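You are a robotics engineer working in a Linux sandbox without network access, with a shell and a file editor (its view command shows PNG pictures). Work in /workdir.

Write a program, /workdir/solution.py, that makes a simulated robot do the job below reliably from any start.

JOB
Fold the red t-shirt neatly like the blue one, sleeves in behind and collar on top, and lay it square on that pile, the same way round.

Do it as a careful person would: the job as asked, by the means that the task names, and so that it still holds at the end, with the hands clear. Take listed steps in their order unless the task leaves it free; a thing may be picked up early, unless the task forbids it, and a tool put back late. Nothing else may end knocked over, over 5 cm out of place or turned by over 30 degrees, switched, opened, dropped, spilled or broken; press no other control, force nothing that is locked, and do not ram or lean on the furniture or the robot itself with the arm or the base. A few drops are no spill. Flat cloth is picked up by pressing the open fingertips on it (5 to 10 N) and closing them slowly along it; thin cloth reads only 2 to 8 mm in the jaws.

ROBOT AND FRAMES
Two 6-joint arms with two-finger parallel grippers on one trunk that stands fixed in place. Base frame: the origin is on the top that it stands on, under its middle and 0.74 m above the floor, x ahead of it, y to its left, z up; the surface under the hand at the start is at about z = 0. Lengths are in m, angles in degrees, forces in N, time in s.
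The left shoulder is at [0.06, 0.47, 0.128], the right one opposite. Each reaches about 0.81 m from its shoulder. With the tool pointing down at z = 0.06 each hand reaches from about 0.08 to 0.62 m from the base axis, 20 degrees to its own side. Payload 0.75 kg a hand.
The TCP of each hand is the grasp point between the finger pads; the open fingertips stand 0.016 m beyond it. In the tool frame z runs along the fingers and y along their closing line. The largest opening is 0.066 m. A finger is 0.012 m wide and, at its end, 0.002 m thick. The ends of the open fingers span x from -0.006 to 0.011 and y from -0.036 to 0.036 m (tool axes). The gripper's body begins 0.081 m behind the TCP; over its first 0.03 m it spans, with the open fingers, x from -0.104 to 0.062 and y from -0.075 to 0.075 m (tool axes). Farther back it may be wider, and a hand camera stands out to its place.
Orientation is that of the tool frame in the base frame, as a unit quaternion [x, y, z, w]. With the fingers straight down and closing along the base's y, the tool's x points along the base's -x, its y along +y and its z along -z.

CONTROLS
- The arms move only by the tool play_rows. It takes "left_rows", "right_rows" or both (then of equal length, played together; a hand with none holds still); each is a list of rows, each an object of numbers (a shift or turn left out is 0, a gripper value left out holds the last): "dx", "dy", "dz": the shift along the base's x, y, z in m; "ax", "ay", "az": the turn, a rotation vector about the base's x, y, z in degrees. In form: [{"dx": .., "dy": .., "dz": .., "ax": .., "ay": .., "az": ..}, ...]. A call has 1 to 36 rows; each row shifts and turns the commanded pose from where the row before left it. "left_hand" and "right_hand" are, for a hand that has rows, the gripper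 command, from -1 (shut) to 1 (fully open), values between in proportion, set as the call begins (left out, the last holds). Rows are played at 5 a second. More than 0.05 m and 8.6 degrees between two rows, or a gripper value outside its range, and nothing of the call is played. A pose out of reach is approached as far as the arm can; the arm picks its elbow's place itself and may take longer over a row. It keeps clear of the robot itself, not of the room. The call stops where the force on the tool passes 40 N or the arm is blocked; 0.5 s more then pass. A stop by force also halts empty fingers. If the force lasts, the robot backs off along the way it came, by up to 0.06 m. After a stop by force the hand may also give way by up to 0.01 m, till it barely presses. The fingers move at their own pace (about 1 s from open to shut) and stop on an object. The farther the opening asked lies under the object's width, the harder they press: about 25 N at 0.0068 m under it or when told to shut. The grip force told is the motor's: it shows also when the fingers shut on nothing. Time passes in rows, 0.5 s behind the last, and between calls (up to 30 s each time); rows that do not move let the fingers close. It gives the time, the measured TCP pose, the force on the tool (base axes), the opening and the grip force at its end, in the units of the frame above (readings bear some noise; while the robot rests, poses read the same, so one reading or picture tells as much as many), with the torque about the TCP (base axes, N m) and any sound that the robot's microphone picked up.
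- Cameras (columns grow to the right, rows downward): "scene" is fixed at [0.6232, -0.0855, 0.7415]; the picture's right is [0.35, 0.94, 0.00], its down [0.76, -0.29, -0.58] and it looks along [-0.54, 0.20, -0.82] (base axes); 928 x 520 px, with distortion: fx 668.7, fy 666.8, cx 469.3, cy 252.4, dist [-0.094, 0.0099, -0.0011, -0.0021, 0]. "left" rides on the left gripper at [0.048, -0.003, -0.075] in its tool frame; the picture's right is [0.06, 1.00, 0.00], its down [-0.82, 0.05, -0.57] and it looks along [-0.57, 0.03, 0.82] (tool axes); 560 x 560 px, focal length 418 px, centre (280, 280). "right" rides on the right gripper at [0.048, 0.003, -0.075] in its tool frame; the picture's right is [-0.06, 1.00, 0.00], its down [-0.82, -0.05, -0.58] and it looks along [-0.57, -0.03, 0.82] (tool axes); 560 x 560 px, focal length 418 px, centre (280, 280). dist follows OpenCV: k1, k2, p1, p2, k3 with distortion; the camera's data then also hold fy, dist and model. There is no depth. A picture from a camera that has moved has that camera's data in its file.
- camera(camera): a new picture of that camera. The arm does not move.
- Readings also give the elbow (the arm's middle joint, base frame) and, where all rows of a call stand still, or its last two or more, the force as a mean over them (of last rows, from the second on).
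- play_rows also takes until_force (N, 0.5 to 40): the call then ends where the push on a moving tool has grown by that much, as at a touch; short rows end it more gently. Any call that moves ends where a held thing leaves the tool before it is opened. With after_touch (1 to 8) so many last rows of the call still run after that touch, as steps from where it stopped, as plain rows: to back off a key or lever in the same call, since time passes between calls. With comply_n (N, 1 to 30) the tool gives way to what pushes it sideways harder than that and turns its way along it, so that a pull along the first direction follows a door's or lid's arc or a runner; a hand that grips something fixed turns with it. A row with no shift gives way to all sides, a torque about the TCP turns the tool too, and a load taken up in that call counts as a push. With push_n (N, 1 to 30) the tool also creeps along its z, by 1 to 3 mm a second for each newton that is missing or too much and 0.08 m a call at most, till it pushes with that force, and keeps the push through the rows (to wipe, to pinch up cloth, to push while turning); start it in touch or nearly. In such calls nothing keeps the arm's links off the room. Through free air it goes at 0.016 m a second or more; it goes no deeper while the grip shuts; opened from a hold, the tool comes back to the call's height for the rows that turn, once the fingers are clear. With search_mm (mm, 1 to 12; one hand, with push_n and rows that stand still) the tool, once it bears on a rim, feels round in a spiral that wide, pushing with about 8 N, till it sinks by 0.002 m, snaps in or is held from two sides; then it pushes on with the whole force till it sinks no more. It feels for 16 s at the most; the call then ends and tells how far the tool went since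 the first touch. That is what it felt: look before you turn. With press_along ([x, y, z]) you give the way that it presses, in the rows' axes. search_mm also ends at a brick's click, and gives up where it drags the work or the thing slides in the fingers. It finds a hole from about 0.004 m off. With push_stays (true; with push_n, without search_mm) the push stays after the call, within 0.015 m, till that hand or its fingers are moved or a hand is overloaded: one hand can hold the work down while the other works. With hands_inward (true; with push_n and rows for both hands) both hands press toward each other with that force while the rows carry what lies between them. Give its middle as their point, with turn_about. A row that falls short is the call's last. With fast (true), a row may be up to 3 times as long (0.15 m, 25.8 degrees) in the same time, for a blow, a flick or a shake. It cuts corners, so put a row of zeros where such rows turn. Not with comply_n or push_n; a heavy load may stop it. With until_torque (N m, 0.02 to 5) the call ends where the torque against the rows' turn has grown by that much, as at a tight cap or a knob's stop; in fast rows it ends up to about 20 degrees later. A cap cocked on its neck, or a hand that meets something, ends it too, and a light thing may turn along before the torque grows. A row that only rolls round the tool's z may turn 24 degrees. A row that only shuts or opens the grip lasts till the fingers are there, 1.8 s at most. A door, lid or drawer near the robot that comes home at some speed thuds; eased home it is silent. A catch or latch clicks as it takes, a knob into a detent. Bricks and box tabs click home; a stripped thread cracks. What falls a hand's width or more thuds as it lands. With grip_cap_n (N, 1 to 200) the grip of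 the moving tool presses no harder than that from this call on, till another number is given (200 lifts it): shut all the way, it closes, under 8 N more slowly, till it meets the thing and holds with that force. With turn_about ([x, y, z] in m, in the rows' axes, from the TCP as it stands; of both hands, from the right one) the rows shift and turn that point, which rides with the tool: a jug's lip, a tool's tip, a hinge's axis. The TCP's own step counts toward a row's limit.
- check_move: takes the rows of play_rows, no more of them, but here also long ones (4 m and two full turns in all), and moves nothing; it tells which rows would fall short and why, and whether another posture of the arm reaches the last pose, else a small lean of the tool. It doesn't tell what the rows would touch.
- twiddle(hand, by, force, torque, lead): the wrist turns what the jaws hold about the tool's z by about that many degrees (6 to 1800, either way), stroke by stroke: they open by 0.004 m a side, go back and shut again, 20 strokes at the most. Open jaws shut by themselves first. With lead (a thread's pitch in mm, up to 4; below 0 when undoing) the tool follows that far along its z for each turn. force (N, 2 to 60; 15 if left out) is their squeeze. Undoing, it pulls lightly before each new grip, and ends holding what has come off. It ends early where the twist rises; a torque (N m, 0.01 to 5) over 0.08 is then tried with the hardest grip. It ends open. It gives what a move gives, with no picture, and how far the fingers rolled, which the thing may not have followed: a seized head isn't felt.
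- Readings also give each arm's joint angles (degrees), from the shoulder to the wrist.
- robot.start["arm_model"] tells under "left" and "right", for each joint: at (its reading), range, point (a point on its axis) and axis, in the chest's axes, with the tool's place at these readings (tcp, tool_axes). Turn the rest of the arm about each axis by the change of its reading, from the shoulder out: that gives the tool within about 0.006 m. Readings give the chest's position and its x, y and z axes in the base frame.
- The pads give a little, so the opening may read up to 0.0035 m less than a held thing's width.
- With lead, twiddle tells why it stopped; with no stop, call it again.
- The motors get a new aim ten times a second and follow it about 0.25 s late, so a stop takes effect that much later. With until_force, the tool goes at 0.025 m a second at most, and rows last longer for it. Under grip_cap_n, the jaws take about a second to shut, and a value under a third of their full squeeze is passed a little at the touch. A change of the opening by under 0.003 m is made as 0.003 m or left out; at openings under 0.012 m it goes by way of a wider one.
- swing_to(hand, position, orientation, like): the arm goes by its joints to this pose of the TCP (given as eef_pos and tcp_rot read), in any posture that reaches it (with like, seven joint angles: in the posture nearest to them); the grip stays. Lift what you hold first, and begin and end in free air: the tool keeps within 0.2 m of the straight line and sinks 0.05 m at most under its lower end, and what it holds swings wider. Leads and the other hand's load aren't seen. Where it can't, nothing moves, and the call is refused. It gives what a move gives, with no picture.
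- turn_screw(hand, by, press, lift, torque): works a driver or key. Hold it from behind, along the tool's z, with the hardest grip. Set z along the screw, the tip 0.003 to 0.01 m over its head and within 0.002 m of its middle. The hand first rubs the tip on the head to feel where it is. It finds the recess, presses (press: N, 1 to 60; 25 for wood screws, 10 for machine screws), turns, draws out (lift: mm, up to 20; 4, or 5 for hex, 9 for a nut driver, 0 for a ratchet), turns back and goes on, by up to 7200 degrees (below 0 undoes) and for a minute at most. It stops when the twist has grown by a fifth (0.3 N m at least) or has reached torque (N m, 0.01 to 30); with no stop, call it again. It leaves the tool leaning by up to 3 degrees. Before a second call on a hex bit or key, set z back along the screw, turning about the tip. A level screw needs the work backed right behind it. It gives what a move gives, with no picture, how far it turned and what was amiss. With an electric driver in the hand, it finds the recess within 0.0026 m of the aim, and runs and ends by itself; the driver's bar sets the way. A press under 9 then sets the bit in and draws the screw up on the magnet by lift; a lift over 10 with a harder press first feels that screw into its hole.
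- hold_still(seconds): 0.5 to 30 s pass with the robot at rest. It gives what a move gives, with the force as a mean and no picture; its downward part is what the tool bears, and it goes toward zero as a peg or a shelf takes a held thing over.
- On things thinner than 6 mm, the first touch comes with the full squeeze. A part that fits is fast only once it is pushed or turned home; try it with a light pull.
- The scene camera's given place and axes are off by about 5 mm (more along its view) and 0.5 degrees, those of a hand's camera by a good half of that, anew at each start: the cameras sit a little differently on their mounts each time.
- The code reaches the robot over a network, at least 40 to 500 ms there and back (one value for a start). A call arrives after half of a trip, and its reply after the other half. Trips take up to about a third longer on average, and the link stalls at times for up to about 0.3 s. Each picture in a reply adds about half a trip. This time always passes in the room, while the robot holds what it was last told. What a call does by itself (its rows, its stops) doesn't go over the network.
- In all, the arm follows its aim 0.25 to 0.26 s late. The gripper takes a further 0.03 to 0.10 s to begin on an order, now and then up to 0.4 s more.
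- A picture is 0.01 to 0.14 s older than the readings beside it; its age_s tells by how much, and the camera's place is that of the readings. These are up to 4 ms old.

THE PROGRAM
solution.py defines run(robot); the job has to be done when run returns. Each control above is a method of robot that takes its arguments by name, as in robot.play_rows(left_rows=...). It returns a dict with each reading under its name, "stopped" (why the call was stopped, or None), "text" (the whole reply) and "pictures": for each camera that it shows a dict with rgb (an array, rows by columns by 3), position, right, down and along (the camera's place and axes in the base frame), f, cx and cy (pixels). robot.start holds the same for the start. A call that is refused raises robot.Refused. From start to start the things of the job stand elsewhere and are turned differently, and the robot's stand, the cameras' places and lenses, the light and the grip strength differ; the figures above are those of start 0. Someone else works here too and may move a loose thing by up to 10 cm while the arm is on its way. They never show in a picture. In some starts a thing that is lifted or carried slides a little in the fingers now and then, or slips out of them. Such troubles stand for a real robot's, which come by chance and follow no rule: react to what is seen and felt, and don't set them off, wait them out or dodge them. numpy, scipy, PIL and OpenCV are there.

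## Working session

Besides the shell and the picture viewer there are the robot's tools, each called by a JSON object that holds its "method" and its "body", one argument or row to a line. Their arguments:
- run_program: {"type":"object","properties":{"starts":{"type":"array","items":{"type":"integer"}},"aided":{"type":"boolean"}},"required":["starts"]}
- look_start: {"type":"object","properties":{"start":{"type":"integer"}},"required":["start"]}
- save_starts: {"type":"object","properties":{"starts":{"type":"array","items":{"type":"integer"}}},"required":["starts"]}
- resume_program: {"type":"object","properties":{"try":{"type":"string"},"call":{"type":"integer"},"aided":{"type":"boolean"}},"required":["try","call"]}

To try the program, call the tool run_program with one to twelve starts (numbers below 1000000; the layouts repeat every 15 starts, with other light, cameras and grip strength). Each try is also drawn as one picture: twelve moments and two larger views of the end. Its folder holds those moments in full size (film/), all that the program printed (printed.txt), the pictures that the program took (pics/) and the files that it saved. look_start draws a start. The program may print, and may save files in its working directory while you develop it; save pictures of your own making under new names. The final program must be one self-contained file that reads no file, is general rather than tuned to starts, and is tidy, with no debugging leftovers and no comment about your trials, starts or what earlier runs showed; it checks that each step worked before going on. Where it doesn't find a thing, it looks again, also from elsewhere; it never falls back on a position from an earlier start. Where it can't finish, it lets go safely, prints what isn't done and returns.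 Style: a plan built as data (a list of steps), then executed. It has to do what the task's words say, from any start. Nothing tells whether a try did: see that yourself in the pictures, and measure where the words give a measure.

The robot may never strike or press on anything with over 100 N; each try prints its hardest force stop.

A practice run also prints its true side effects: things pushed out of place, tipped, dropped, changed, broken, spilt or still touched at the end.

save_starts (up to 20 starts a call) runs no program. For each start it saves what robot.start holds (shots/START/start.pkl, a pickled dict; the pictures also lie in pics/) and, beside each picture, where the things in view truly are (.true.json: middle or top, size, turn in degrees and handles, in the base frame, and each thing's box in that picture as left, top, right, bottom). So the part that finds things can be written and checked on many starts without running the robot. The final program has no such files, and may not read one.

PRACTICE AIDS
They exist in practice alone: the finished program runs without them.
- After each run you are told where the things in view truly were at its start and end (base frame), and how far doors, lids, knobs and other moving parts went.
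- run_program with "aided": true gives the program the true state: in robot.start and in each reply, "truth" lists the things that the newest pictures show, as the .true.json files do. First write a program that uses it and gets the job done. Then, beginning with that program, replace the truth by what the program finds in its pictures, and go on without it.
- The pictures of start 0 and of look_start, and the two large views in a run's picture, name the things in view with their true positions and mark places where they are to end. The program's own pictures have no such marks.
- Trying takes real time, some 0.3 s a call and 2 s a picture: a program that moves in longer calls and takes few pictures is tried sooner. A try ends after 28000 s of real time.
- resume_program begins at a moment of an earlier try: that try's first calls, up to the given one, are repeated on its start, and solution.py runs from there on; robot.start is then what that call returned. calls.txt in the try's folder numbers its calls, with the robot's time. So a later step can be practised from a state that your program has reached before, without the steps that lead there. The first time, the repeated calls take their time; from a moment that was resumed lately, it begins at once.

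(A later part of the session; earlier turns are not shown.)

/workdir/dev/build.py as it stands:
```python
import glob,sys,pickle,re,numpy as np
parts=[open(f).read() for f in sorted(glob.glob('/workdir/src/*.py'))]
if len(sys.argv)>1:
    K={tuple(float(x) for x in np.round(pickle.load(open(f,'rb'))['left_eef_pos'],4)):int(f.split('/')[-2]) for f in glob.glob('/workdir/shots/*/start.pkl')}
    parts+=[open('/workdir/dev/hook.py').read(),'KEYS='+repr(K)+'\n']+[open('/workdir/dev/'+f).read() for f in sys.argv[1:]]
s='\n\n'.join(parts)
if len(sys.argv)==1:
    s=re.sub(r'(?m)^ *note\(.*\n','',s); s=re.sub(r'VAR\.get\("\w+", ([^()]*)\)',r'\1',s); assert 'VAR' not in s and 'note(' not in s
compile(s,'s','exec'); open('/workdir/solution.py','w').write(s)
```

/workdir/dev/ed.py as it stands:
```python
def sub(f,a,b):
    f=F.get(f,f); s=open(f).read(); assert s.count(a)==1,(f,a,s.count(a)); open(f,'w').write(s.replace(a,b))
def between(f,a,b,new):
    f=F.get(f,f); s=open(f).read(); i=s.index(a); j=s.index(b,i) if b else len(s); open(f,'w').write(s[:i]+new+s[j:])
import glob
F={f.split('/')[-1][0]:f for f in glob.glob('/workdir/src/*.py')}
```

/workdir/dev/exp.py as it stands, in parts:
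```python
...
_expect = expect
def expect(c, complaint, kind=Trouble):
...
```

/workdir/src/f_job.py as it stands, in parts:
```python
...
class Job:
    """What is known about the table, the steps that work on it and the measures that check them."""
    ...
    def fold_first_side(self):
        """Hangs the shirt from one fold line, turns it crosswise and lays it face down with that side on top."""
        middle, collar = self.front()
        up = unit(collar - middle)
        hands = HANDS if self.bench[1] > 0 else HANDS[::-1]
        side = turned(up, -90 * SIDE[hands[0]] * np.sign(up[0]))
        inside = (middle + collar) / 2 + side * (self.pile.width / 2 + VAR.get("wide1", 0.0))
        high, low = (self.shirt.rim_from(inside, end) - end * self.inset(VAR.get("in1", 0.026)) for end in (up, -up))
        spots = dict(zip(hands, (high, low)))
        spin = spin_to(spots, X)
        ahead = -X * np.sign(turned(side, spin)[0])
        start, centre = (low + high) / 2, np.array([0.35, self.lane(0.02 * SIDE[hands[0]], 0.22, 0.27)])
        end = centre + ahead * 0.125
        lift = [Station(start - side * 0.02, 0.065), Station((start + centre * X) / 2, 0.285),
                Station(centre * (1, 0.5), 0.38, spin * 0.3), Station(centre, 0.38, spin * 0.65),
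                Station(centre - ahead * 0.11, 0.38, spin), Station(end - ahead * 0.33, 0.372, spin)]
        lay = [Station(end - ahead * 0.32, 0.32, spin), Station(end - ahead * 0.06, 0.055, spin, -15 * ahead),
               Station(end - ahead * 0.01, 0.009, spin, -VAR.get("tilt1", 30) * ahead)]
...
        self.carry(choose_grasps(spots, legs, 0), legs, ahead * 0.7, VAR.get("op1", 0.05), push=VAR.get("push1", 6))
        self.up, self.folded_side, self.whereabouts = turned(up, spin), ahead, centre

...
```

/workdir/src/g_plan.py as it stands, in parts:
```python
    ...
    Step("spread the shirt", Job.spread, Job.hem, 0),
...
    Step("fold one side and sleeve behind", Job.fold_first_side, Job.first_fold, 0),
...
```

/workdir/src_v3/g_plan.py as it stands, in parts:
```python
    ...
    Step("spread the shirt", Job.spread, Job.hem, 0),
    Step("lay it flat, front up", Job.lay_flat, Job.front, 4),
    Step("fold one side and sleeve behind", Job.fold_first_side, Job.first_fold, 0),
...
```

View /workdir/pics/m.png

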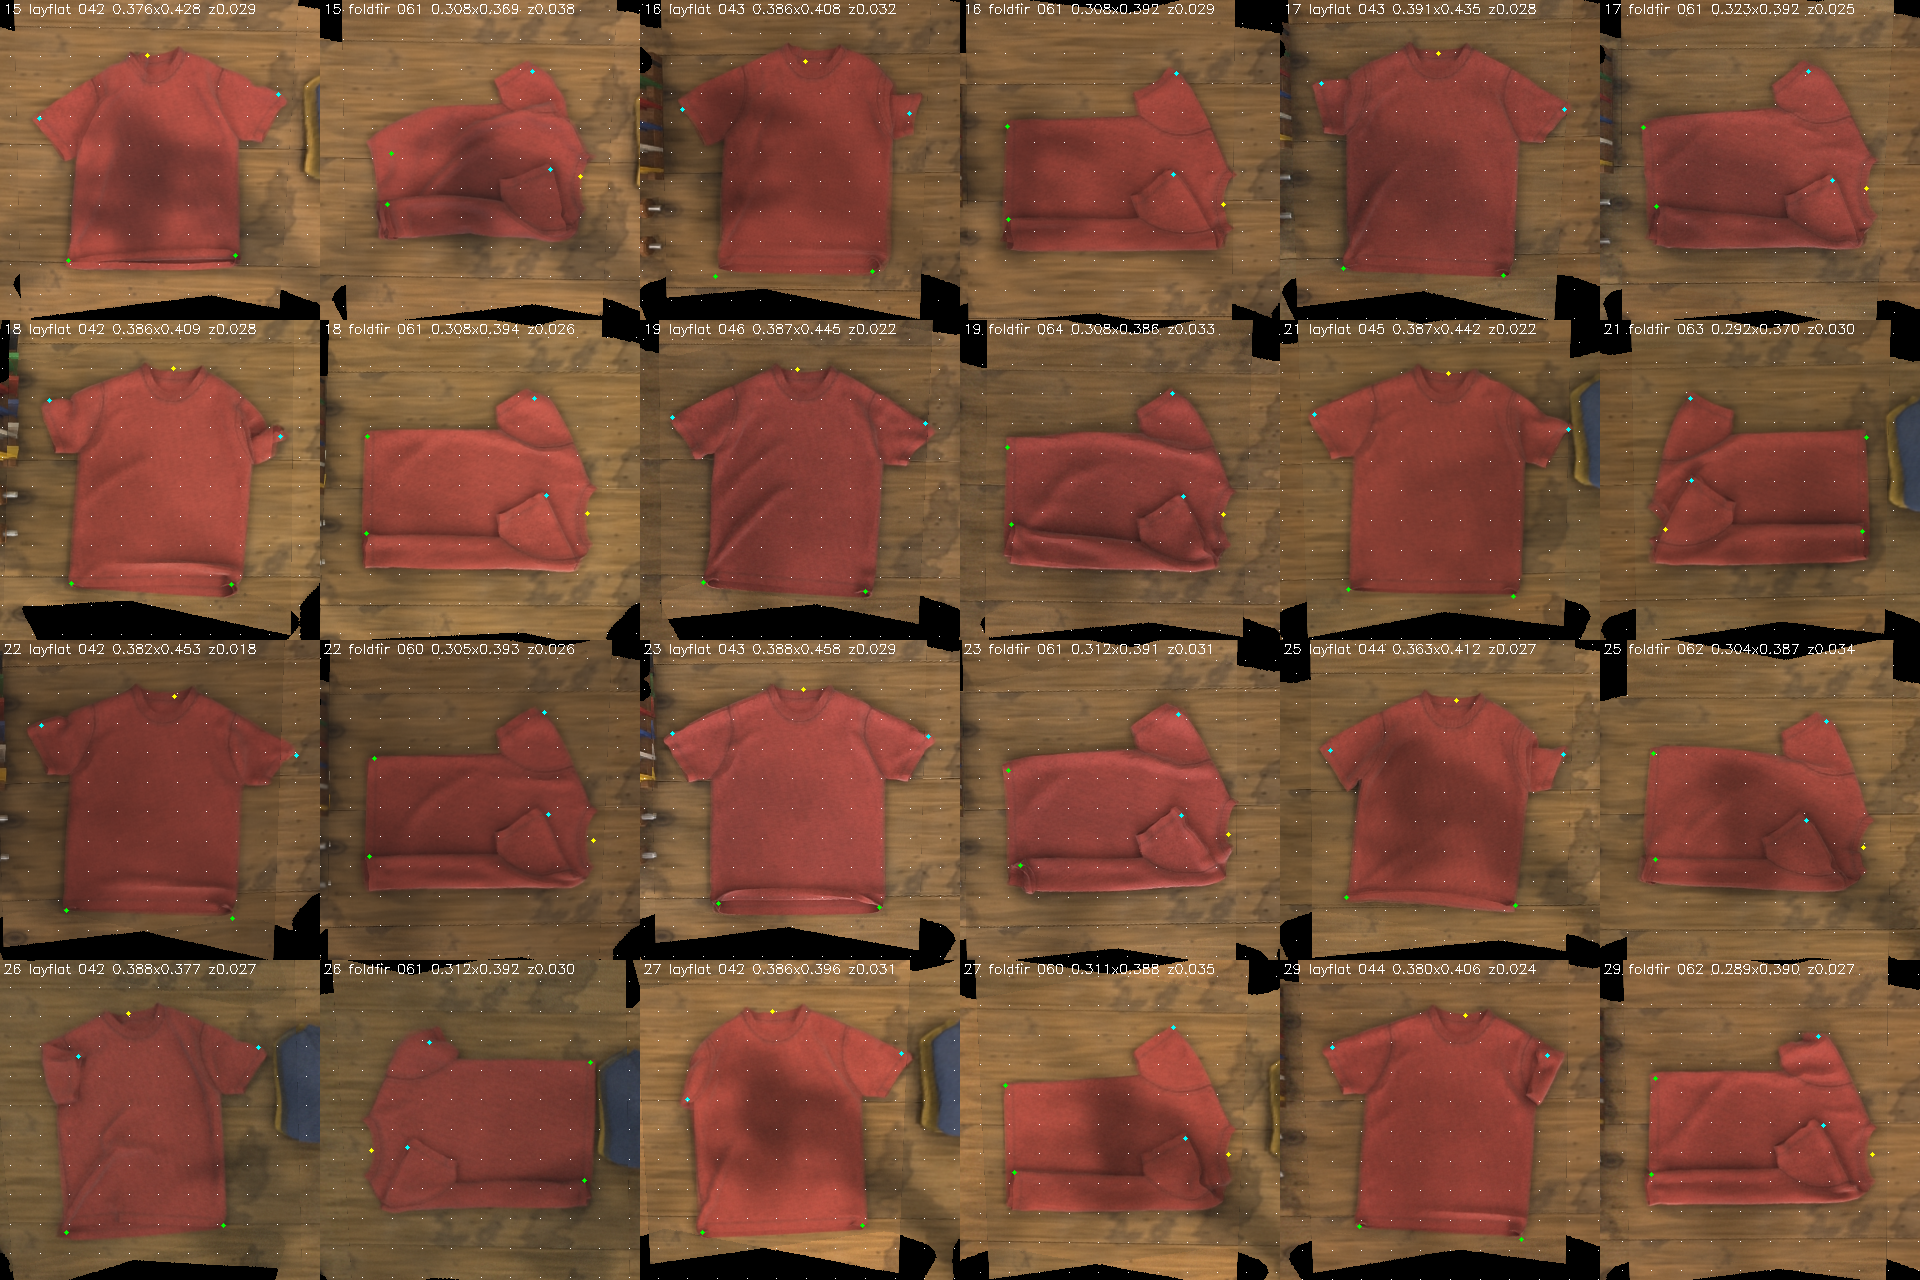

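```bash
cd /workdir && python3 - <<'E'
exec(open('dev/ed.py').read())
sub('g','Job.lay_flat, Job.front, 4','Job.lay_flat, Job.lies_even, 4')
sub('f','VAR.get("taut1", 0.008)','VAR.get("taut1", 0.013)')
s=open('dev/exp.py').read()
s="""TABLE_OF_VARS = {'all': dict(wall=3000, lax=1),
 16: dict(slack0=-.006), 18: dict(slack0=-.006, arch=.85), 19: dict(slack0=-.006), 22: dict(slack0=-.006, least=.04), 27: dict(slack0=-.006), 25: dict(slack0=-.006, arch=.85), 17: dict(least=.04)}
"""+s[s.index('_expect = expect'):]
open('dev/exp.py','w').write(s)
E
grep -n "lies_even\|taut1" src/*.py | cut -c1-150; python3 dev/build.py exp.py && timeout 500 python3 dev/fake.py 15 21 | tail -8
```

```text
src/f_job.py:124:    def lies_even(self):
src/f_job.py:398:        legs = [[at._replace(span=span_of(spots) + VAR.get("taut1", 0.013)) for at in leg] for leg in (lift, lay)]
src/g_plan.py:10:    Step("lay it flat, front up", Job.lay_flat, Job.lies_even, 4),
start 15
  !! layonpile [ 0.011  0.449 45.419 13.817] {'left': array([  0.167,  -0.038,   0.136, -90.   ,  20.   , -29.   ]), 'right': array([ 0.167, -0.162,  0.136, 90.   , 17.451, 22.495])}
  !! layonpile [  0.011   0.553  86.228 140.673] {'left': array([  0.212,   0.084,   0.476,  84.611,   4.055, -67.012]), 'right': array([  0.273,  -0.118,   0.471, -89.05 ,   1.439,  50.928])}
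start 21
```

```bash
cd /workdir && cat dev/fake.py
```

```text
# dry run: ideal arm, pictures replayed from an earlier try (checks for crashes, reach, clearance)
import sys,glob,pickle,os,numpy as np
os.makedirs('/tmp/fake',exist_ok=True); os.chdir('/tmp/fake'); os.system('rm -f *')
exec(open('/workdir/solution.py').read())
class Fake:
    Refused=KeyboardInterrupt
    def __init__(s,start,pics):
        s.start=pickle.load(open(f'/workdir/shots/{start}/start.pkl','rb')); s.r={k:v for k,v in s.start.items() if k!='pictures'}; s.r['text']=''; s.pics=pics
    def play_rows(s,**k):
        r=s.r=dict(s.r); n=len(k.get('left_rows') or k['right_rows']); worst=[1,0,0,0]
        for i in range(n):
            for h in HANDS:
                if h+'_rows' in k:
                    x=k[h+'_rows'][i]; d=np.array([x[a] for a in ('dx','dy','dz')]); a=np.array([x[a] for a in ('ax','ay','az')]); m=3 if k.get('fast') else 1
                    assert np.linalg.norm(d)<=.05*m and np.linalg.norm(a)<=8.6*m
                    r[h+'_eef_pos']=r[h+'_eef_pos']+d; r[h+'_tcp_rot']=(Rotation.from_rotvec(a,degrees=True)*Rotation.from_quat(r[h+'_tcp_rot'])).as_quat()
                    if h+'_hand' in k: r[h+'_width']=max(.003,(k[h+'_hand']+1)*.033)
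            P={h:as_pose(h,np.array(r[h+'_eef_pos']),Rotation.from_quat(r[h+'_tcp_rot'])) for h in HANDS}; worst[0]=min(worst[0],gap_between(P))
            for h in HANDS:
                w,_,p,ro=posture(h,P[h]); worst[1:]=np.maximum(worst[1:],[np.linalg.norm(w),np.linalg.norm(p)+200*(np.linalg.norm(p)<14),abs(ro)])
        if worst[0]<.012 or worst[1]>.597 or worst[2]>123 or worst[3]>170: print('  !!',TAG[0],np.array(worst),P)
        return r
    def camera(s,camera): return s.pics(s,camera)

YP={0:-.384,1:-.534,2:-.534,3:-.584,4:-.434,5:-.584,6:-.284,7:-.584,8:-.534,9:-.534,10:-.434,11:-.184,12:-.384,13:-.484,14:-.484}
class FV:
    def __init__(s,P): s.P=P
    def from_above(s,layers,grid=TABLE,z=0):
        def m(p): return cv2.fillPoly(np.zeros(grid.shape,np.uint8),[np.round((np.array(p)-grid.low)/grid.cell).astype(np.int32)[:,::-1]],1)>0
        L=dict(red=m(s.P['red']),blue=m(s.P['blue']),clear=np.ones(grid.shape,bool)); L['wood']=~L['blue']&(grid.xy[...,1]<YP[st]+.715)
        return [L[l] for l in layers]
def rect(c,a,b): return np.array(c)+np.array([(-a,-b),(a,-b),(a,b),(-a,b)])/2
def views_of(self,target,hands):
    A=self.arms; A.park([h for h in HANDS if h not in hands])
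    A.play([A.raised(hands,.15),{h:view_pose(h,target,len(hands)==2) for h in hands}],step=.07,turn=16,opening=.066,fast=True)
    t=TAG[0]; J=JOB[0]; y=J.bench[1]; n=W[t]=W.get(t,0)+1
    if t=='survey': W['blue']=rect((.335 if st%15 in(1,9) else .385,YP[st%15]),.19,.172); W['red']=np.array([(.1,0),(.01,.11),(-.09,0),(.03,-.11)])+(.36,YP[st%15]+.39)
    if t=='spread': W['red']=rect((.34,y),.26,.29) if not(BAD and n<3) else [rect((.4,y),.2,.1),np.array([(.56,y+np.sign(y)*.15),(.4,y-np.sign(y)*.04),(.18,y-np.sign(y)*.15),(.35,y+np.sign(y)*.04)])][n-1]
    if t=='layflat': W['red']=rect((.315 if J.up[0]>0 else .36,y),.38,.29); W['c']=np.array([.45 if J.up[0]>0 else .22,y]); W['cl']=.3 if BAD and n==1 else .8
    if t=='foldfirstside': W['y']=target[1]; a=J.folded_side[0]; u=J.up[1]; W['red']=np.array([(0,-.19),(.23,-.19),(.23,.03),(.29,.04),(.31,.11),(.1,.19),(0,.17)])*(-a,u)+(.35+a*.125,target[1])
    if t=='foldsecondside': W['red']=rect((.35+J.folded_side[0]*.04,W['y']),.17,.385)
    if t=='turnlengthwise': W['red']=turned(rect((0,0),.385,.17),heading(J.up))+J.whereabouts
    if t in('foldacross','slideaside'): W['red']=turned(rect((0,0),.195,.172),heading(J.up))+J.whereabouts
    if t in('fetchpile','lineuppile') and not np.allclose(target,J.pile.middle): W['blue']=rect(target,.19,.172)
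    if t=='layonpile': W['red']=rect(J.whereabouts,.195,.172); W['blue']=rect((0,0),0,0)
    if t=='returnpile': W['red']=rect(target,.2,.172)
    if t in('foldacross','slideaside','layonpile'): W['c']=W['red'].mean(0)
    return [FV(W)]
JOB=[0]; _i=Job.__init__
def init(s,r): _i(s,r); JOB[0]=s
Job.__init__=init; Eyes.views_of=views_of; Arms.view=lambda s,c,p=None:FV(W); Shape.has_moved=lambda s,v:False
Shape.collar=lambda s,up,spine:(W.get('c'),W.get('cl') if s.colour=='red' else up[0]); Spy.camera=lambda s,c:0
for a in sys.argv[1:]:
    BAD=a[-1]=='b'; st=int(a.rstrip('b')); YP[st]=YP[st%15]
    W=dict(red=rect((.36,YP[st]+.39),.2,.2),blue=rect((0,0),0,0)); print('start',a); run(Fake(st,None))
```

{"method": "run_program", "body": {
  "starts": [15,16,17,18,19,21,22,23,25,26,27,29],
  "aided": true
}}

```text
start 15: the program ran to its end; ended at 388 s after 235 calls; force stops 0; side effects: knit pile was pushed out of place; picture: runs/017_start15/film.png
truly, at the start (base frame, m): red merino t-shirt middle [0.375, 0.013, 0.023], its own corners (two of the hem, then the upper outer ends) [[0.284, 0.019, 0.002], [0.335, -0.057, 0.015], [0.403, -0.087, 0.011], [0.37, 0.12, 0.001]], the middle of its top edge [0.468, -0.05, 0.015], 24% lying open; folded blue t-shirt middle [0.385, -0.384, 0.03], turned -89.0 degrees; folded yellow t-shirt middle [0.391, -0.378, 0.01], turned -91.0 degrees; bare cloth beam middle [0.225, 0.408, 0.016], turned -90.0 degrees; black reed middle [0.527, 0.408, 0.047], turned -90.0 degrees
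truly, at the end (base frame, m): red merino t-shirt middle [0.327, -0.39, 0.053], its own corners (two of the hem, then the upper outer ends) [[0.405, -0.344, 0.056], [0.418, -0.441, 0.047], [0.36, -0.377, 0.046], [0.354, -0.417, 0.067]], the middle of its top edge [0.409, -0.386, 0.05], 29% lying open; folded blue t-shirt middle [0.333, -0.382, 0.03], turned -89.0 degrees; folded yellow t-shirt middle [0.337, -0.379, 0.01], turned -89.0 degrees; bare cloth beam middle [0.225, 0.408, 0.016], turned -90.0 degrees; purple spool middle [0.24, -0.565, 0.011], turned -90.0 degrees
truly, parts that move: mailer left lid wing turns from 90 (shut) to 0 (open) degrees: 0 at the start, 0 to 0 on the way, 0 at the end; mailer left back ear turns from 90 (shut) to 0 (open) degrees: 0 at the start, 0 to 0 on the way, 0 at the end; mailer lid flap turns from 90 (shut) to 0 (open) degrees: 0 at the start, 0 to 0 on the way, 0 at the end; mailer left side turns from 90 (shut) to 0 (open) degrees: 0 at the start, 0 to 0 on the way, 0 at the end; mailer lid turns from 90 (shut) to 0 (open) degrees: -0 at the start, -0 to -0 on the way, -0 at the end; mailer back wall turns from 90 (shut) to 0 (open) degrees: -0 at the start, -0 to -0 on the way, -0 at the end; mailer left front ear turns from 90 (shut) to 0 (open) degrees: -0 at the start, -0 to -0 on the way, -0 at the end; mailer right lid wing turns from 90 (shut) to 0 (open) degrees: 0 at the start, 0 to 0 on the way, 0 at the end
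Stopped, as the pile is not in its place. Not done: slide the pile back to its place.

start 16: the program ran to its end; ended at 376 s after 215 calls; force stops 0; side effects: none; picture: runs/017_start16/film.png
truly, at the start (base frame, m): red merino t-shirt middle [0.355, -0.129, 0.023], its own corners (two of the hem, then the upper outer ends) [[0.27, -0.161, 0.002], [0.347, -0.209, 0.015], [0.422, -0.209, 0.011], [0.306, -0.033, 0.001]], the middle of its top edge [0.466, -0.148, 0.015], 24% lying open; folded blue t-shirt middle [0.335, -0.534, 0.03], turned -89.0 degrees; folded yellow t-shirt middle [0.341, -0.528, 0.01], turned -91.0 degrees; yellow heddle shaft middle [0.302, 0.258, 0.047], turned -90.0 degrees; white raddle middle [0.337, 0.258, 0.047], turned -90.0 degrees; blue heddle shaft middle [0.372, 0.258, 0.047], turned -90.0 degrees; purple warp beam middle [0.239, 0.258, 0.016], turned -90.0 degrees; red heddle shaft middle [0.407, 0.258, 0.047], turned -90.0 degrees; bare cloth beam middle [0.175, 0.258, 0.016], turned -90.0 degrees; green heddle shaft middle [0.442, 0.258, 0.047], turned -90.0 degrees; black reed middle [0.477, 0.258, 0.047], turned -90.0 degrees
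truly, at the end (base frame, m): red merino t-shirt middle [0.319, -0.539, 0.054], its own corners (two of the hem, then the upper outer ends) [[0.391, -0.526, 0.051], [0.375, -0.566, 0.05], [0.359, -0.535, 0.047], [0.342, -0.595, 0.059]], the middle of its top edge [0.411, -0.537, 0.046], 25% lying open; white raddle middle [0.337, 0.258, 0.047], turned -90.0 degrees; yellow heddle shaft middle [0.302, 0.258, 0.047], turned -90.0 degrees; blue heddle shaft middle [0.372, 0.258, 0.047], turned -90.0 degrees; red heddle shaft middle [0.407, 0.258, 0.047], turned -90.0 degrees; green heddle shaft middle [0.442, 0.258, 0.047], turned -90.0 degrees; purple warp beam middle [0.239, 0.258, 0.016], turned -90.0 degrees; black reed middle [0.477, 0.258, 0.047], turned -90.0 degrees; bare cloth beam middle [0.175, 0.258, 0.016], turned -90.0 degrees; folded blue t-shirt middle [0.314, -0.531, 0.03], turned -94.0 degrees; folded yellow t-shirt middle [0.321, -0.53, 0.01], turned -94.0 degrees
truly, parts that move: mailer left lid wing turns from 90 (shut) to 0 (open) degrees: 0 at the start, 0 to 0 on the way, 0 at the end; mailer left back ear turns from 90 (shut) to 0 (open) degrees: 0 at the start, 0 to 0 on the way, 0 at the end; mailer left side turns from 90 (shut) to 0 (open) degrees: 0 at the start, 0 to 0 on the way, 0 at the end; mailer lid flap turns from 90 (shut) to 0 (open) degrees: 0 at the start, 0 to 0 on the way, 0 at the end; mailer lid turns from 90 (shut) to 0 (open) degrees: -0 at the start, -0 to -0 on the way, -0 at the end

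start 17: the program ran to its end; ended at 392 s after 217 calls; force stops 0; side effects: none; picture: runs/017_start17/film.png
truly, at the start (base frame, m): red merino t-shirt middle [0.387, -0.181, 0.023], its own corners (two of the hem, then the upper outer ends) [[0.306, -0.222, 0.002], [0.388, -0.261, 0.015], [0.462, -0.252, 0.011], [0.328, -0.091, 0.001]], the middle of its top edge [0.499, -0.187, 0.015], 24% lying open; folded blue t-shirt middle [0.385, -0.534, 0.03], turned -89.0 degrees; folded yellow t-shirt middle [0.391, -0.529, 0.01], turned -91.0 degrees; white raddle middle [0.388, 0.258, 0.047], turned -90.0 degrees; blue heddle shaft middle [0.423, 0.258, 0.047], turned -90.0 degrees; yellow heddle shaft middle [0.353, 0.258, 0.047], turned -90.0 degrees; red heddle shaft middle [0.458, 0.258, 0.047], turned -90.0 degrees; green heddle shaft middle [0.493, 0.258, 0.047], turned -90.0 degrees; black reed middle [0.528, 0.258, 0.047], turned -90.0 degrees; purple warp beam middle [0.289, 0.258, 0.016], turned -90.0 degrees; bare cloth beam middle [0.225, 0.258, 0.016], turned -90.0 degrees
truly, at the end (base frame, m): red merino t-shirt middle [0.362, -0.54, 0.053], its own corners (two of the hem, then the upper outer ends) [[0.445, -0.511, 0.047], [0.451, -0.571, 0.051], [0.316, -0.542, 0.046], [0.394, -0.512, 0.046]], the middle of its top edge [0.457, -0.567, 0.051], 29% lying open; yellow heddle shaft middle [0.353, 0.258, 0.047], turned -90.0 degrees; white raddle middle [0.388, 0.258, 0.047], turned -90.0 degrees; blue heddle shaft middle [0.423, 0.258, 0.047], turned -90.0 degrees; purple warp beam middle [0.289, 0.258, 0.016], turned -90.0 degrees; red heddle shaft middle [0.458, 0.258, 0.047], turned -90.0 degrees; bare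 cloth beam middle [0.225, 0.258, 0.016], turned -90.0 degrees; green heddle shaft middle [0.493, 0.258, 0.047], turned -90.0 degrees; black reed middle [0.528, 0.258, 0.047], turned -90.0 degrees; folded blue t-shirt middle [0.372, -0.534, 0.03], turned -93.0 degrees; folded yellow t-shirt middle [0.375, -0.531, 0.01], turned -92.0 degrees
truly, parts that move: mailer left lid wing turns from 90 (shut) to 0 (open) degrees: 0 at the start, 0 to 0 on the way, 0 at the end; mailer left back ear turns from 90 (shut) to 0 (open) degrees: 0 at the start, 0 to 0 on the way, 0 at the end; mailer lid flap turns from 90 (shut) to 0 (open) degrees: 0 at the start, 0 to 0 on the way, 0 at the end; mailer left side turns from 90 (shut) to 0 (open) degrees: 0 at the start, 0 to 0 on the way, 0 at the end; mailer lid turns from 90 (shut) to 0 (open) degrees: -0 at the start, -0 to -0 on the way, -0 at the end

start 18: the program ran to its end; ended at 404 s after 235 calls; force stops 0; side effects: none; picture: runs/017_start18/film.png
truly, at the start (base frame, m): red merino t-shirt middle [0.357, -0.229, 0.023], its own corners (two of the hem, then the upper outer ends) [[0.269, -0.251, 0.002], [0.341, -0.308, 0.015], [0.415, -0.315, 0.011], [0.319, -0.128, 0.001]], the middle of its top edge [0.465, -0.259, 0.015], 24% lying open; folded blue t-shirt middle [0.385, -0.584, 0.03], turned -89.0 degrees; folded yellow t-shirt middle [0.391, -0.579, 0.01], turned -91.0 degrees; white raddle middle [0.388, 0.208, 0.047], turned -90.0 degrees; blue heddle shaft middle [0.423, 0.208, 0.047], turned -90.0 degrees; yellow heddle shaft middle [0.353, 0.208, 0.047], turned -90.0 degrees; red heddle shaft middle [0.458, 0.208, 0.047], turned -90.0 degrees; green heddle shaft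 middle [0.493, 0.208, 0.047], turned -90.0 degrees; black reed middle [0.528, 0.208, 0.047], turned -90.0 degrees; purple warp beam middle [0.289, 0.208, 0.016], turned -90.0 degrees; bare cloth beam middle [0.225, 0.208, 0.016], turned -90.0 degrees; purple spool middle [0.24, -0.765, 0.011], turned -90.0 degrees
truly, at the end (base frame, m): red merino t-shirt middle [0.369, -0.586, 0.053], its own corners (two of the hem, then the upper outer ends) [[0.439, -0.558, 0.049], [0.446, -0.626, 0.052], [0.375, -0.583, 0.055], [0.41, -0.62, 0.057]], the middle of its top edge [0.464, -0.593, 0.044], 28% lying open; yellow heddle shaft middle [0.353, 0.208, 0.047], turned -90.0 degrees; white raddle middle [0.388, 0.208, 0.047], turned -90.0 degrees; blue heddle shaft middle [0.423, 0.208, 0.047], turned -90.0 degrees; red heddle shaft middle [0.458, 0.208, 0.047], turned -90.0 degrees; purple warp beam middle [0.289, 0.208, 0.016], turned -90.0 degrees; green heddle shaft middle [0.493, 0.208, 0.047], turned -90.0 degrees; bare cloth beam middle [0.225, 0.208, 0.016], turned -90.0 degrees; black reed middle [0.528, 0.208, 0.047], turned -90.0 degrees; folded blue t-shirt middle [0.373, -0.575, 0.03], turned -90.0 degrees; folded yellow t-shirt middle [0.372, -0.573, 0.01], turned -90.0 degrees
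truly, parts that move: mailer left lid wing turns from 90 (shut) to 0 (open) degrees: 0 at the start, 0 to 0 on the way, 0 at the end; mailer left back ear turns from 90 (shut) to 0 (open) degrees: 0 at the start, 0 to 0 on the way, 0 at the end; mailer left side turns from 90 (shut) to 0 (open) degrees: 0 at the start, 0 to 0 on the way, 0 at the end; mailer lid flap turns from 90 (shut) to 0 (open) degrees: 0 at the start, 0 to 0 on the way, 0 at the end; mailer lid turns from 90 (shut) to 0 (open) degrees: -0 at the start, -0 to -0 on the way, -0 at the end; mailer left front ear turns from 90 (shut) to 0 (open) degrees: -0 at the start, -0 to -0 on the way, -0 at the end

start 19: the program ran to its end; ended at 422 s after 225 calls; force stops 0; side effects: none; picture: runs/017_start19/film.png
truly, at the start (base frame, m): red merino t-shirt middle [0.413, -0.039, 0.023], its own corners (two of the hem, then the upper outer ends) [[0.322, -0.027, 0.002], [0.368, -0.106, 0.015], [0.435, -0.141, 0.011], [0.414, 0.069, 0.001]], the middle of its top edge [0.502, -0.107, 0.015], 24% lying open; folded blue t-shirt middle [0.385, -0.434, 0.03], turned -89.0 degrees; blue heddle shaft middle [0.422, 0.358, 0.047], turned -90.0 degrees; folded yellow t-shirt middle [0.391, -0.428, 0.01], turned -91.0 degrees; black reed middle [0.527, 0.358, 0.047], turned -90.0 degrees
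truly, at the end (base frame, m): red merino t-shirt middle [0.375, -0.436, 0.051], its own corners (two of the hem, then the upper outer ends) [[0.443, -0.4, 0.046], [0.454, -0.492, 0.051], [0.396, -0.424, 0.045], [0.416, -0.46, 0.06]], the middle of its top edge [0.467, -0.449, 0.048], 30% lying open; green heddle shaft middle [0.492, 0.358, 0.047], turned -90.0 degrees; black reed middle [0.527, 0.358, 0.047], turned -90.0 degrees; folded blue t-shirt middle [0.379, -0.432, 0.03], turned -89.0 degrees
truly, parts that move: mailer left lid wing turns from 90 (shut) to 0 (open) degrees: 0 at the start, 0 to 0 on the way, 0 at the end; mailer left back ear turns from 90 (shut) to 0 (open) degrees: 0 at the start, 0 to 0 on the way, 0 at the end; mailer lid flap turns from 90 (shut) to 0 (open) degrees: 0 at the start, 0 to 0 on the way, 0 at the end; mailer left side turns from 90 (shut) to 0 (open) degrees: 0 at the start, 0 to 0 on the way, 0 at the end; mailer lid turns from 90 (shut) to 0 (open) degrees: -0 at the start, -0 to -0 on the way, -0 at the end; mailer back wall turns from 90 (shut) to 0 (open) degrees: -0 at the start, -0 to -0 on the way, -0 at the end; mailer left front ear turns from 90 (shut) to 0 (open) degrees: -0 at the start, -0 to -0 on the way, -0 at the end
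enough

start 21: the program ran to its end; ended at 373 s after 217 calls; force stops 0; side effects: none; picture: runs/017_start21/film.png
truly, at the start (base frame, m): red merino t-shirt middle [0.381, 0.16, 0.023], its own corners (two of the hem, then the upper outer ends) [[0.296, 0.126, 0.002], [0.375, 0.079, 0.015], [0.45, 0.082, 0.011], [0.33, 0.254, 0.001]], the middle of its top edge [0.492, 0.144, 0.015], 24% lying open; folded blue t-shirt middle [0.385, -0.284, 0.03], turned -89.0 degrees; yellow heddle shaft middle [0.352, 0.508, 0.047], turned -90.0 degrees; white raddle middle [0.387, 0.508, 0.047], turned -90.0 degrees; blue heddle shaft middle [0.422, 0.508, 0.047], turned -90.0 degrees; folded yellow t-shirt middle [0.391, -0.278, 0.01], turned -91.0 degrees; red heddle shaft middle [0.457, 0.508, 0.047], turned -90.0 degrees; purple warp beam middle [0.289, 0.508, 0.016], turned -90.0 degrees; green heddle shaft middle [0.492, 0.508, 0.047], turned -90.0 degrees; black reed middle [0.527, 0.508, 0.047], turned -90.0 degrees
truly, at the end (base frame, m): red merino t-shirt middle [0.369, -0.289, 0.054], its own corners (two of the hem, then the upper outer ends) [[0.435, -0.253, 0.057], [0.435, -0.307, 0.053], [0.411, -0.258, 0.056], [0.396, -0.292, 0.051]], the middle of its top edge [0.458, -0.311, 0.046], 27% lying open; folded blue t-shirt middle [0.38, -0.273, 0.03], turned -91.0 degrees; folded yellow t-shirt middle [0.377, -0.271, 0.01], turned -91.0 degrees; yellow heddle shaft middle [0.352, 0.508, 0.047], turned -90.0 degrees; white raddle middle [0.387, 0.508, 0.047], turned -90.0 degrees; purple spool middle [0.24, -0.465, 0.011], turned -90.0 degrees; blue heddle shaft middle [0.422, 0.508, 0.047], turned -90.0 degrees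; red heddle shaft middle [0.457, 0.508, 0.047], turned -90.0 degrees; purple warp beam middle [0.289, 0.508, 0.016], turned -90.0 degrees; green heddle shaft middle [0.492, 0.508, 0.047], turned -90.0 degrees; blue spool middle [0.24, -0.54, 0.011], turned -90.0 degrees; black reed middle [0.527, 0.508, 0.047], turned -90.0 degrees
truly, parts that move: mailer left lid wing turns from 90 (shut) to 0 (open) degrees: 0 at the start, 0 to 0 on the way, 0 at the end; mailer left back ear turns from 90 (shut) to 0 (open) degrees: 0 at the start, 0 to 0 on the way, 0 at the end; mailer lid flap turns from 90 (shut) to 0 (open) degrees: 0 at the start, 0 to 0 on the way, 0 at the end; mailer left side turns from 90 (shut) to 0 (open) degrees: 0 at the start, 0 to 0 on the way, 0 at the end; mailer left front ear turns from 90 (shut) to 0 (open) degrees: -0 at the start, -0 to -0 on the way, -0 at the end; mailer lid turns from 90 (shut) to 0 (open) degrees: -0 at the start, -0 to -0 on the way, -0 at the end; mailer back wall turns from 90 (shut) to 0 (open) degrees: -0 at the start, -0 to -0 on the way, -0 at the end

start 22: the program ran to its end; ended at 427 s after 244 calls; force stops 0; side effects: knit pile was pushed out of place; picture: runs/017_start22/film.png
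truly, at the start (base frame, m): red merino t-shirt middle [0.387, -0.257, 0.023], its own corners (two of the hem, then the upper outer ends) [[0.296, -0.259, 0.002], [0.354, -0.33, 0.015], [0.425, -0.354, 0.011], [0.373, -0.15, 0.001]], the middle of its top edge [0.486, -0.311, 0.015], 24% lying open; white raddle middle [0.387, 0.208, 0.047], turned -90.0 degrees; blue heddle shaft middle [0.422, 0.208, 0.047], turned -90.0 degrees; yellow heddle shaft middle [0.352, 0.208, 0.047], turned -90.0 degrees; red heddle shaft middle [0.457, 0.208, 0.047], turned -90.0 degrees; green heddle shaft middle [0.492, 0.208, 0.047], turned -90.0 degrees; folded blue t-shirt middle [0.385, -0.584, 0.03], turned -89.0 degrees; black reed middle [0.527, 0.208, 0.047], turned -90.0 degrees; purple warp beam middle [0.289, 0.208, 0.016], turned -90.0 degrees; folded yellow t-shirt middle [0.391, -0.578, 0.01], turned -91.0 degrees; bare cloth beam middle [0.225, 0.208, 0.016], turned -90.0 degrees
truly, at the end (base frame, m): red merino t-shirt middle [0.307, -0.571, 0.053], its own corners (two of the hem, then the upper outer ends) [[0.387, -0.564, 0.054], [0.379, -0.605, 0.053], [0.344, -0.611, 0.052], [0.317, -0.617, 0.067]], the middle of its top edge [0.393, -0.598, 0.048], 28% lying open; yellow heddle shaft middle [0.352, 0.208, 0.047], turned -90.0 degrees; white raddle middle [0.387, 0.208, 0.047], turned -90.0 degrees; blue heddle shaft middle [0.422, 0.208, 0.047], turned -90.0 degrees; red heddle shaft middle [0.457, 0.208, 0.047], turned -90.0 degrees; purple warp beam middle [0.289, 0.208, 0.016], turned -90.0 degrees; bare cloth beam middle [0.225, 0.208, 0.016], turned -90.0 degrees; green heddle shaft middle [0.492, 0.208, 0.047], turned -90.0 degrees; black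 reed middle [0.527, 0.208, 0.047], turned -90.0 degrees; folded blue t-shirt middle [0.317, -0.557, 0.03], turned -102.0 degrees; folded yellow t-shirt middle [0.318, -0.555, 0.01], turned -102.0 degrees
truly, parts that move: mailer left lid wing turns from 90 (shut) to 0 (open) degrees: 0 at the start, 0 to 0 on the way, 0 at the end; mailer left back ear turns from 90 (shut) to 0 (open) degrees: 0 at the start, 0 to 0 on the way, 0 at the end; mailer left side turns from 90 (shut) to 0 (open) degrees: 0 at the start, 0 to 0 on the way, 0 at the end; mailer lid flap turns from 90 (shut) to 0 (open) degrees: 0 at the start, 0 to 0 on the way, 0 at the end; mailer lid turns from 90 (shut) to 0 (open) degrees: -0 at the start, -0 to -0 on the way, -0 at the end
Stopped, as the pile is not in its place. Not done: slide the pile back to its place.

start 23: the program ran to its end; ended at 444 s after 207 calls; force stops 0; side effects: knit pile was pushed out of place; knit pile is still touched; knit tee is still touched; picture: runs/017_start23/film.png
truly, at the start (base frame, m): red merino t-shirt middle [0.427, -0.202, 0.023], its own corners (two of the hem, then the upper outer ends) [[0.337, -0.213, 0.002], [0.401, -0.278, 0.015], [0.474, -0.295, 0.011], [0.402, -0.097, 0.001]], the middle of its top edge [0.531, -0.245, 0.015], 24% lying open; folded blue t-shirt middle [0.385, -0.534, 0.03], turned -89.0 degrees; folded yellow t-shirt middle [0.391, -0.528, 0.01], turned -91.0 degrees; white raddle middle [0.387, 0.258, 0.047], turned -90.0 degrees; blue heddle shaft middle [0.422, 0.258, 0.047], turned -90.0 degrees; yellow heddle shaft middle [0.352, 0.258, 0.047], turned -90.0 degrees; red heddle shaft middle [0.457, 0.258, 0.047], turned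 -90.0 degrees; green heddle shaft middle [0.492, 0.258, 0.047], turned -90.0 degrees; black reed middle [0.527, 0.258, 0.047], turned -90.0 degrees; purple warp beam middle [0.289, 0.258, 0.016], turned -90.0 degrees; bare cloth beam middle [0.225, 0.258, 0.016], turned -90.0 degrees
truly, at the end (base frame, m): red merino t-shirt middle [0.335, -0.482, 0.053], its own corners (two of the hem, then the upper outer ends) [[0.413, -0.467, 0.052], [0.404, -0.516, 0.05], [0.379, -0.459, 0.048], [0.359, -0.529, 0.054]], the middle of its top edge [0.423, -0.482, 0.046], 27% lying open; folded yellow t-shirt middle [0.345, -0.469, 0.01], turned -94.0 degrees; folded blue t-shirt middle [0.343, -0.471, 0.03], turned -94.0 degrees; yellow heddle shaft middle [0.352, 0.258, 0.047], turned -90.0 degrees; white raddle middle [0.387, 0.258, 0.047], turned -90.0 degrees; blue heddle shaft middle [0.422, 0.258, 0.047], turned -90.0 degrees; red heddle shaft middle [0.457, 0.258, 0.047], turned -90.0 degrees; purple warp beam middle [0.289, 0.258, 0.016], turned -90.0 degrees; purple spool middle [0.24, -0.715, 0.011], turned -90.0 degrees; bare cloth beam middle [0.225, 0.258, 0.016], turned -90.0 degrees; green heddle shaft middle [0.492, 0.258, 0.047], turned -90.0 degrees; black reed middle [0.527, 0.258, 0.047], turned -90.0 degrees; blue spool middle [0.24, -0.79, 0.011], turned -90.0 degrees
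truly, parts that move: mailer left lid wing turns from 90 (shut) to 0 (open) degrees: 0 at the start, 0 to 0 on the way, 0 at the end; mailer left back ear turns from 90 (shut) to 0 (open) degrees: 0 at the start, 0 to 0 on the way, 0 at the end; mailer lid flap turns from 90 (shut) to 0 (open) degrees: 0 at the start, 0 to 0 on the way, 0 at the end; mailer left side turns from 90 (shut) to 0 (open) degrees: 0 at the start, 0 to 0 on the way, 0 at the end; mailer lid turns from 90 (shut) to 0 (open) degrees: -0 at the start, -0 to -0 on the way, -0 at the end
enough

start 25: the program ran to its end; ended at 424 s after 248 calls; force stops 0; side effects: none; picture: runs/017_start25/film.png
truly, at the start (base frame, m): red merino t-shirt middle [0.402, -0.019, 0.023], its own corners (two of the hem, then the upper outer ends) [[0.316, -0.05, 0.002], [0.393, -0.099, 0.015], [0.468, -0.1, 0.011], [0.354, 0.077, 0.001]], the middle of its top edge [0.512, -0.039, 0.015], 24% lying open; folded blue t-shirt middle [0.385, -0.434, 0.03], turned -89.0 degrees; folded yellow t-shirt middle [0.391, -0.429, 0.01], turned -91.0 degrees; yellow heddle shaft middle [0.353, 0.358, 0.047], turned -90.0 degrees; white raddle middle [0.388, 0.358, 0.047], turned -90.0 degrees; blue heddle shaft middle [0.423, 0.358, 0.047], turned -90.0 degrees; red heddle shaft middle [0.458, 0.358, 0.047], turned -90.0 degrees; purple warp beam middle [0.289, 0.358, 0.016], turned -90.0 degrees; green heddle shaft middle [0.493, 0.358, 0.047], turned -90.0 degrees; bare cloth beam middle [0.225, 0.358, 0.016], turned -90.0 degrees; black reed middle [0.528, 0.358, 0.047], turned -90.0 degrees
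truly, at the end (base frame, m): red merino t-shirt middle [0.33, -0.446, 0.054], its own corners (two of the hem, then the upper outer ends) [[0.431, -0.423, 0.051], [0.403, -0.459, 0.052], [0.299, -0.506, 0.052], [0.327, -0.495, 0.06]], the middle of its top edge [0.429, -0.465, 0.05], 25% lying open; yellow heddle shaft middle [0.353, 0.358, 0.047], turned -90.0 degrees; white raddle middle [0.388, 0.358, 0.047], turned -90.0 degrees; blue heddle shaft middle [0.423, 0.358, 0.047], turned -90.0 degrees; purple warp beam middle [0.289, 0.358, 0.016], turned -90.0 degrees; red heddle shaft middle [0.458, 0.358, 0.047], turned -90.0 degrees; folded blue t-shirt middle [0.335, -0.43, 0.03], turned -93.0 degrees; bare cloth beam middle [0.225, 0.358, 0.016], turned -90.0 degrees; green heddle shaft middle [0.493, 0.358, 0.047], turned -90.0 degrees; folded yellow t-shirt middle [0.341, -0.429, 0.01], turned -92.0 degrees; black reed middle [0.528, 0.358, 0.047], turned -90.0 degrees
truly, parts that move: mailer left lid wing turns from 90 (shut) to 0 (open) degrees: 0 at the start, 0 to 0 on the way, 0 at the end; mailer left back ear turns from 90 (shut) to 0 (open) degrees: 0 at the start, 0 to 0 on the way, 0 at the end; mailer lid flap turns from 90 (shut) to 0 (open) degrees: 0 at the start, 0 to 0 on the way, 0 at the end; mailer left side turns from 90 (shut) to 0 (open) degrees: 0 at the start, 0 to 0 on the way, 0 at the end; mailer lid turns from 90 (shut) to 0 (open) degrees: -0 at the start, -0 to -0 on the way, -0 at the end
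Stopped, as the pile is not in its place. Not done: slide the pile back to its place.

start 26: the program ran to its end; ended at 388 s after 223 calls; force stops 0; side effects: none; picture: runs/017_start26/film.png
truly, at the start (base frame, m): red merino t-shirt middle [0.356, 0.22, 0.023], its own corners (two of the hem, then the upper outer ends) [[0.265, 0.213, 0.002], [0.326, 0.145, 0.015], [0.398, 0.124, 0.011], [0.336, 0.325, 0.001]], the middle of its top edge [0.457, 0.171, 0.015], 24% lying open; mailer left lid wing middle [0.339, -0.536, 0.002], turned to 0.0 degrees (shut 90.0, open 0.0); blue spool middle [0.24, -0.44, 0.011], turned -90.0 degrees; mailer left back ear middle [0.252, -0.526, 0.002], turned to 0.0 degrees (shut 90.0, open 0.0); mailer lid flap middle [0.416, -0.64, 0.002], turned to 0.0 degrees (shut 90.0, open 0.0); mailer lid middle [0.337, -0.64, 0.002], turned to -0.0 degrees (shut 90.0, open 0.0); purple spool middle [0.24, -0.365, 0.011], turned -90.0 degrees; leaflet middle [0.589, -0.64, 0.133], turned -90.0 degrees; mailer back wall middle [0.253, -0.64, 0.002], turned to -0.0 degrees (shut 90.0, open 0.0); mailer left side middle [0.163, -0.526, 0.002], turned to 0.0 degrees (shut 90.0, open 0.0); folded blue t-shirt middle [0.385, -0.184, 0.03], turned -89.0 degrees; mailer right lid wing middle [0.339, -0.744, 0.002], turned to 0.0 degrees (shut 90.0, open 0.0); mailer middle [0.163, -0.64, 0.002], turned -90.0 degrees; folded yellow t-shirt middle [0.391, -0.179, 0.01], turned -91.0 degrees; yellow heddle shaft middle [0.353, 0.608, 0.047], turned -90.0 degrees; white raddle middle [0.388, 0.608, 0.047], turned -90.0 degrees
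truly, at the end (base frame, m): red merino t-shirt middle [0.361, -0.194, 0.048], its own corners (two of the hem, then the upper outer ends) [[0.418, -0.062, 0.005], [0.448, -0.251, 0.053], [0.402, -0.194, 0.048], [0.395, -0.18, 0.047]], the middle of its top edge [0.459, -0.193, 0.046], 35% lying open; folded blue t-shirt middle [0.375, -0.189, 0.03], turned -86.0 degrees; purple spool middle [0.24, -0.365, 0.011], turned -90.0 degrees; folded yellow t-shirt middle [0.371, -0.176, 0.01], turned -86.0 degrees; blue spool middle [0.24, -0.44, 0.011], turned -90.0 degrees; mailer left lid wing middle [0.339, -0.536, 0.002], turned to 0.0 degrees (shut 90.0, open 0.0); mailer left back ear middle [0.252, -0.526, 0.002], turned to 0.0 degrees (shut 90.0, open 0.0); mailer left side middle [0.163, -0.526, 0.002], turned to 0.0 degrees (shut 90.0, open 0.0)
truly, parts that move: mailer left lid wing turns from 90 (shut) to 0 (open) degrees: 0 at the start, 0 to 0 on the way, 0 at the end; mailer left back ear turns from 90 (shut) to 0 (open) degrees: 0 at the start, 0 to 0 on the way, 0 at the end; mailer lid flap turns from 90 (shut) to 0 (open) degrees: 0 at the start, 0 to 0 on the way, 0 at the end; mailer lid turns from 90 (shut) to 0 (open) degrees: -0 at the start, -0 to -0 on the way, -0 at the end; mailer back wall turns from 90 (shut) to 0 (open) degrees: -0 at the start, -0 to -0 on the way, -0 at the end; mailer left side turns from 90 (shut) to 0 (open) degrees: 0 at the start, 0 to 0 on the way, 0 at the end; mailer right lid wing turns from 90 (shut) to 0 (open) degrees: 0 at the start, 0 to 0 on the way, 0 at the end; mailer front wall turns from 90 (shut) to 0 (open) degrees: -0 at the start, -0 to -0 on the way, -0 at the end

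start 27: the program ran to its end; ended at 376 s after 216 calls; force stops 0; side effects: knit pile was pushed out of place; picture: runs/017_start27/film.png
truly, at the start (base frame, m): red merino t-shirt middle [0.321, 0.032, 0.023], its own corners (two of the hem, then the upper outer ends) [[0.232, 0.015, 0.002], [0.3, -0.046, 0.015], [0.374, -0.058, 0.011], [0.29, 0.135, 0.001]], the middle of its top edge [0.427, -0.006, 0.015], 24% lying open; folded blue t-shirt middle [0.385, -0.384, 0.03], turned -89.0 degrees; folded yellow t-shirt middle [0.391, -0.379, 0.01], turned -91.0 degrees; white raddle middle [0.388, 0.408, 0.047], turned -90.0 degrees; blue heddle shaft middle [0.423, 0.408, 0.047], turned -90.0 degrees; green heddle shaft middle [0.493, 0.408, 0.047], turned -90.0 degrees; black reed middle [0.528, 0.408, 0.047], turned -90.0 degrees
truly, at the end (base frame, m): red merino t-shirt middle [0.315, -0.377, 0.053], its own corners (two of the hem, then the upper outer ends) [[0.39, -0.338, 0.051], [0.387, -0.389, 0.058], [0.342, -0.398, 0.054], [0.34, -0.412, 0.067]], the middle of its top edge [0.404, -0.386, 0.051], 27% lying open; folded blue t-shirt middle [0.319, -0.374, 0.03], turned -92.0 degrees; folded yellow t-shirt middle [0.327, -0.372, 0.01], turned -92.0 degrees; purple spool middle [0.24, -0.565, 0.011], turned -90.0 degrees
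truly, parts that move: mailer left lid wing turns from 90 (shut) to 0 (open) degrees: 0 at the start, 0 to 0 on the way, 0 at the end; mailer left back ear turns from 90 (shut) to 0 (open) degrees: 0 at the start, 0 to 0 on the way, 0 at the end; mailer lid flap turns from 90 (shut) to 0 (open) degrees: 0 at the start, 0 to 0 on the way, 0 at the end; mailer left side turns from 90 (shut) to 0 (open) degrees: 0 at the start, 0 to 0 on the way, 0 at the end; mailer lid turns from 90 (shut) to 0 (open) degrees: -0 at the start, -0 to -0 on the way, -0 at the end; mailer left front ear turns from 90 (shut) to 0 (open) degrees: -0 at the start, -0 to -0 on the way, -0 at the end; mailer back wall turns from 90 (shut) to 0 (open) degrees: -0 at the start, -0 to -0 on the way, -0 at the end; mailer front wall turns from 90 (shut) to 0 (open) degrees: -0 at the start, -0 to -0 on the way, -0 at the end
Stopped, as the pile is not in its place. Not done: slide the pile back to its place.

start 29: the program ran to its end; ended at 408 s after 248 calls; force stops 0; side effects: knit pile was pushed out of place; picture: runs/017_start29/film.png
truly, at the start (base frame, m): red merino t-shirt middle [0.296, -0.079, 0.023], its own corners (two of the hem, then the upper outer ends) [[0.207, -0.061, 0.002], [0.247, -0.143, 0.015], [0.312, -0.182, 0.011], [0.305, 0.028, 0.001]], the middle of its top edge [0.381, -0.153, 0.015], 24% lying open; yellow heddle shaft middle [0.352, 0.308, 0.047], turned -90.0 degrees; purple warp beam middle [0.289, 0.308, 0.016], turned -90.0 degrees; white raddle middle [0.387, 0.308, 0.047], turned -90.0 degrees; bare cloth beam middle [0.225, 0.308, 0.016], turned -90.0 degrees; blue heddle shaft middle [0.422, 0.308, 0.047], turned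 -90.0 degrees; red heddle shaft middle [0.457, 0.308, 0.047], turned -90.0 degrees; green heddle shaft middle [0.492, 0.308, 0.047], turned -90.0 degrees; folded blue t-shirt middle [0.385, -0.484, 0.03], turned -89.0 degrees; folded yellow t-shirt middle [0.391, -0.478, 0.01], turned -91.0 degrees; black reed middle [0.527, 0.308, 0.047], turned -90.0 degrees
truly, at the end (base frame, m): red merino t-shirt middle [0.312, -0.487, 0.052], its own corners (two of the hem, then the upper outer ends) [[0.38, -0.479, 0.049], [0.367, -0.521, 0.05], [0.361, -0.474, 0.048], [0.345, -0.535, 0.058]], the middle of its top edge [0.41, -0.495, 0.042], 29% lying open; yellow heddle shaft middle [0.352, 0.308, 0.047], turned -90.0 degrees; white raddle middle [0.387, 0.308, 0.047], turned -90.0 degrees; blue heddle shaft middle [0.422, 0.308, 0.047], turned -90.0 degrees; purple warp beam middle [0.289, 0.308, 0.016], turned -90.0 degrees; red heddle shaft middle [0.457, 0.308, 0.047], turned -90.0 degrees; bare cloth beam middle [0.225, 0.308, 0.016], turned -90.0 degrees; green heddle shaft middle [0.492, 0.308, 0.047], turned -90.0 degrees; folded blue t-shirt middle [0.32, -0.471, 0.03], turned -94.0 degrees; black reed middle [0.527, 0.308, 0.047], turned -90.0 degrees; folded yellow t-shirt middle [0.326, -0.467, 0.01], turned -93.0 degrees
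truly, parts that move: mailer left lid wing turns from 90 (shut) to 0 (open) degrees: 0 at the start, 0 to 0 on the way, 0 at the end; mailer left back ear turns from 90 (shut) to 0 (open) degrees: 0 at the start, 0 to 0 on the way, 0 at the end; mailer lid flap turns from 90 (shut) to 0 (open) degrees: 0 at the start, 0 to 0 on the way, 0 at the end; mailer left side turns from 90 (shut) to 0 (open) degrees: 0 at the start, 0 to 0 on the way, 0 at the end; mailer lid turns from 90 (shut) to 0 (open) degrees: -0 at the start, -0 to -0 on the way, -0 at the end
Stopped, as the pile is not in its place. Not done: slide the pile back to its place.
```

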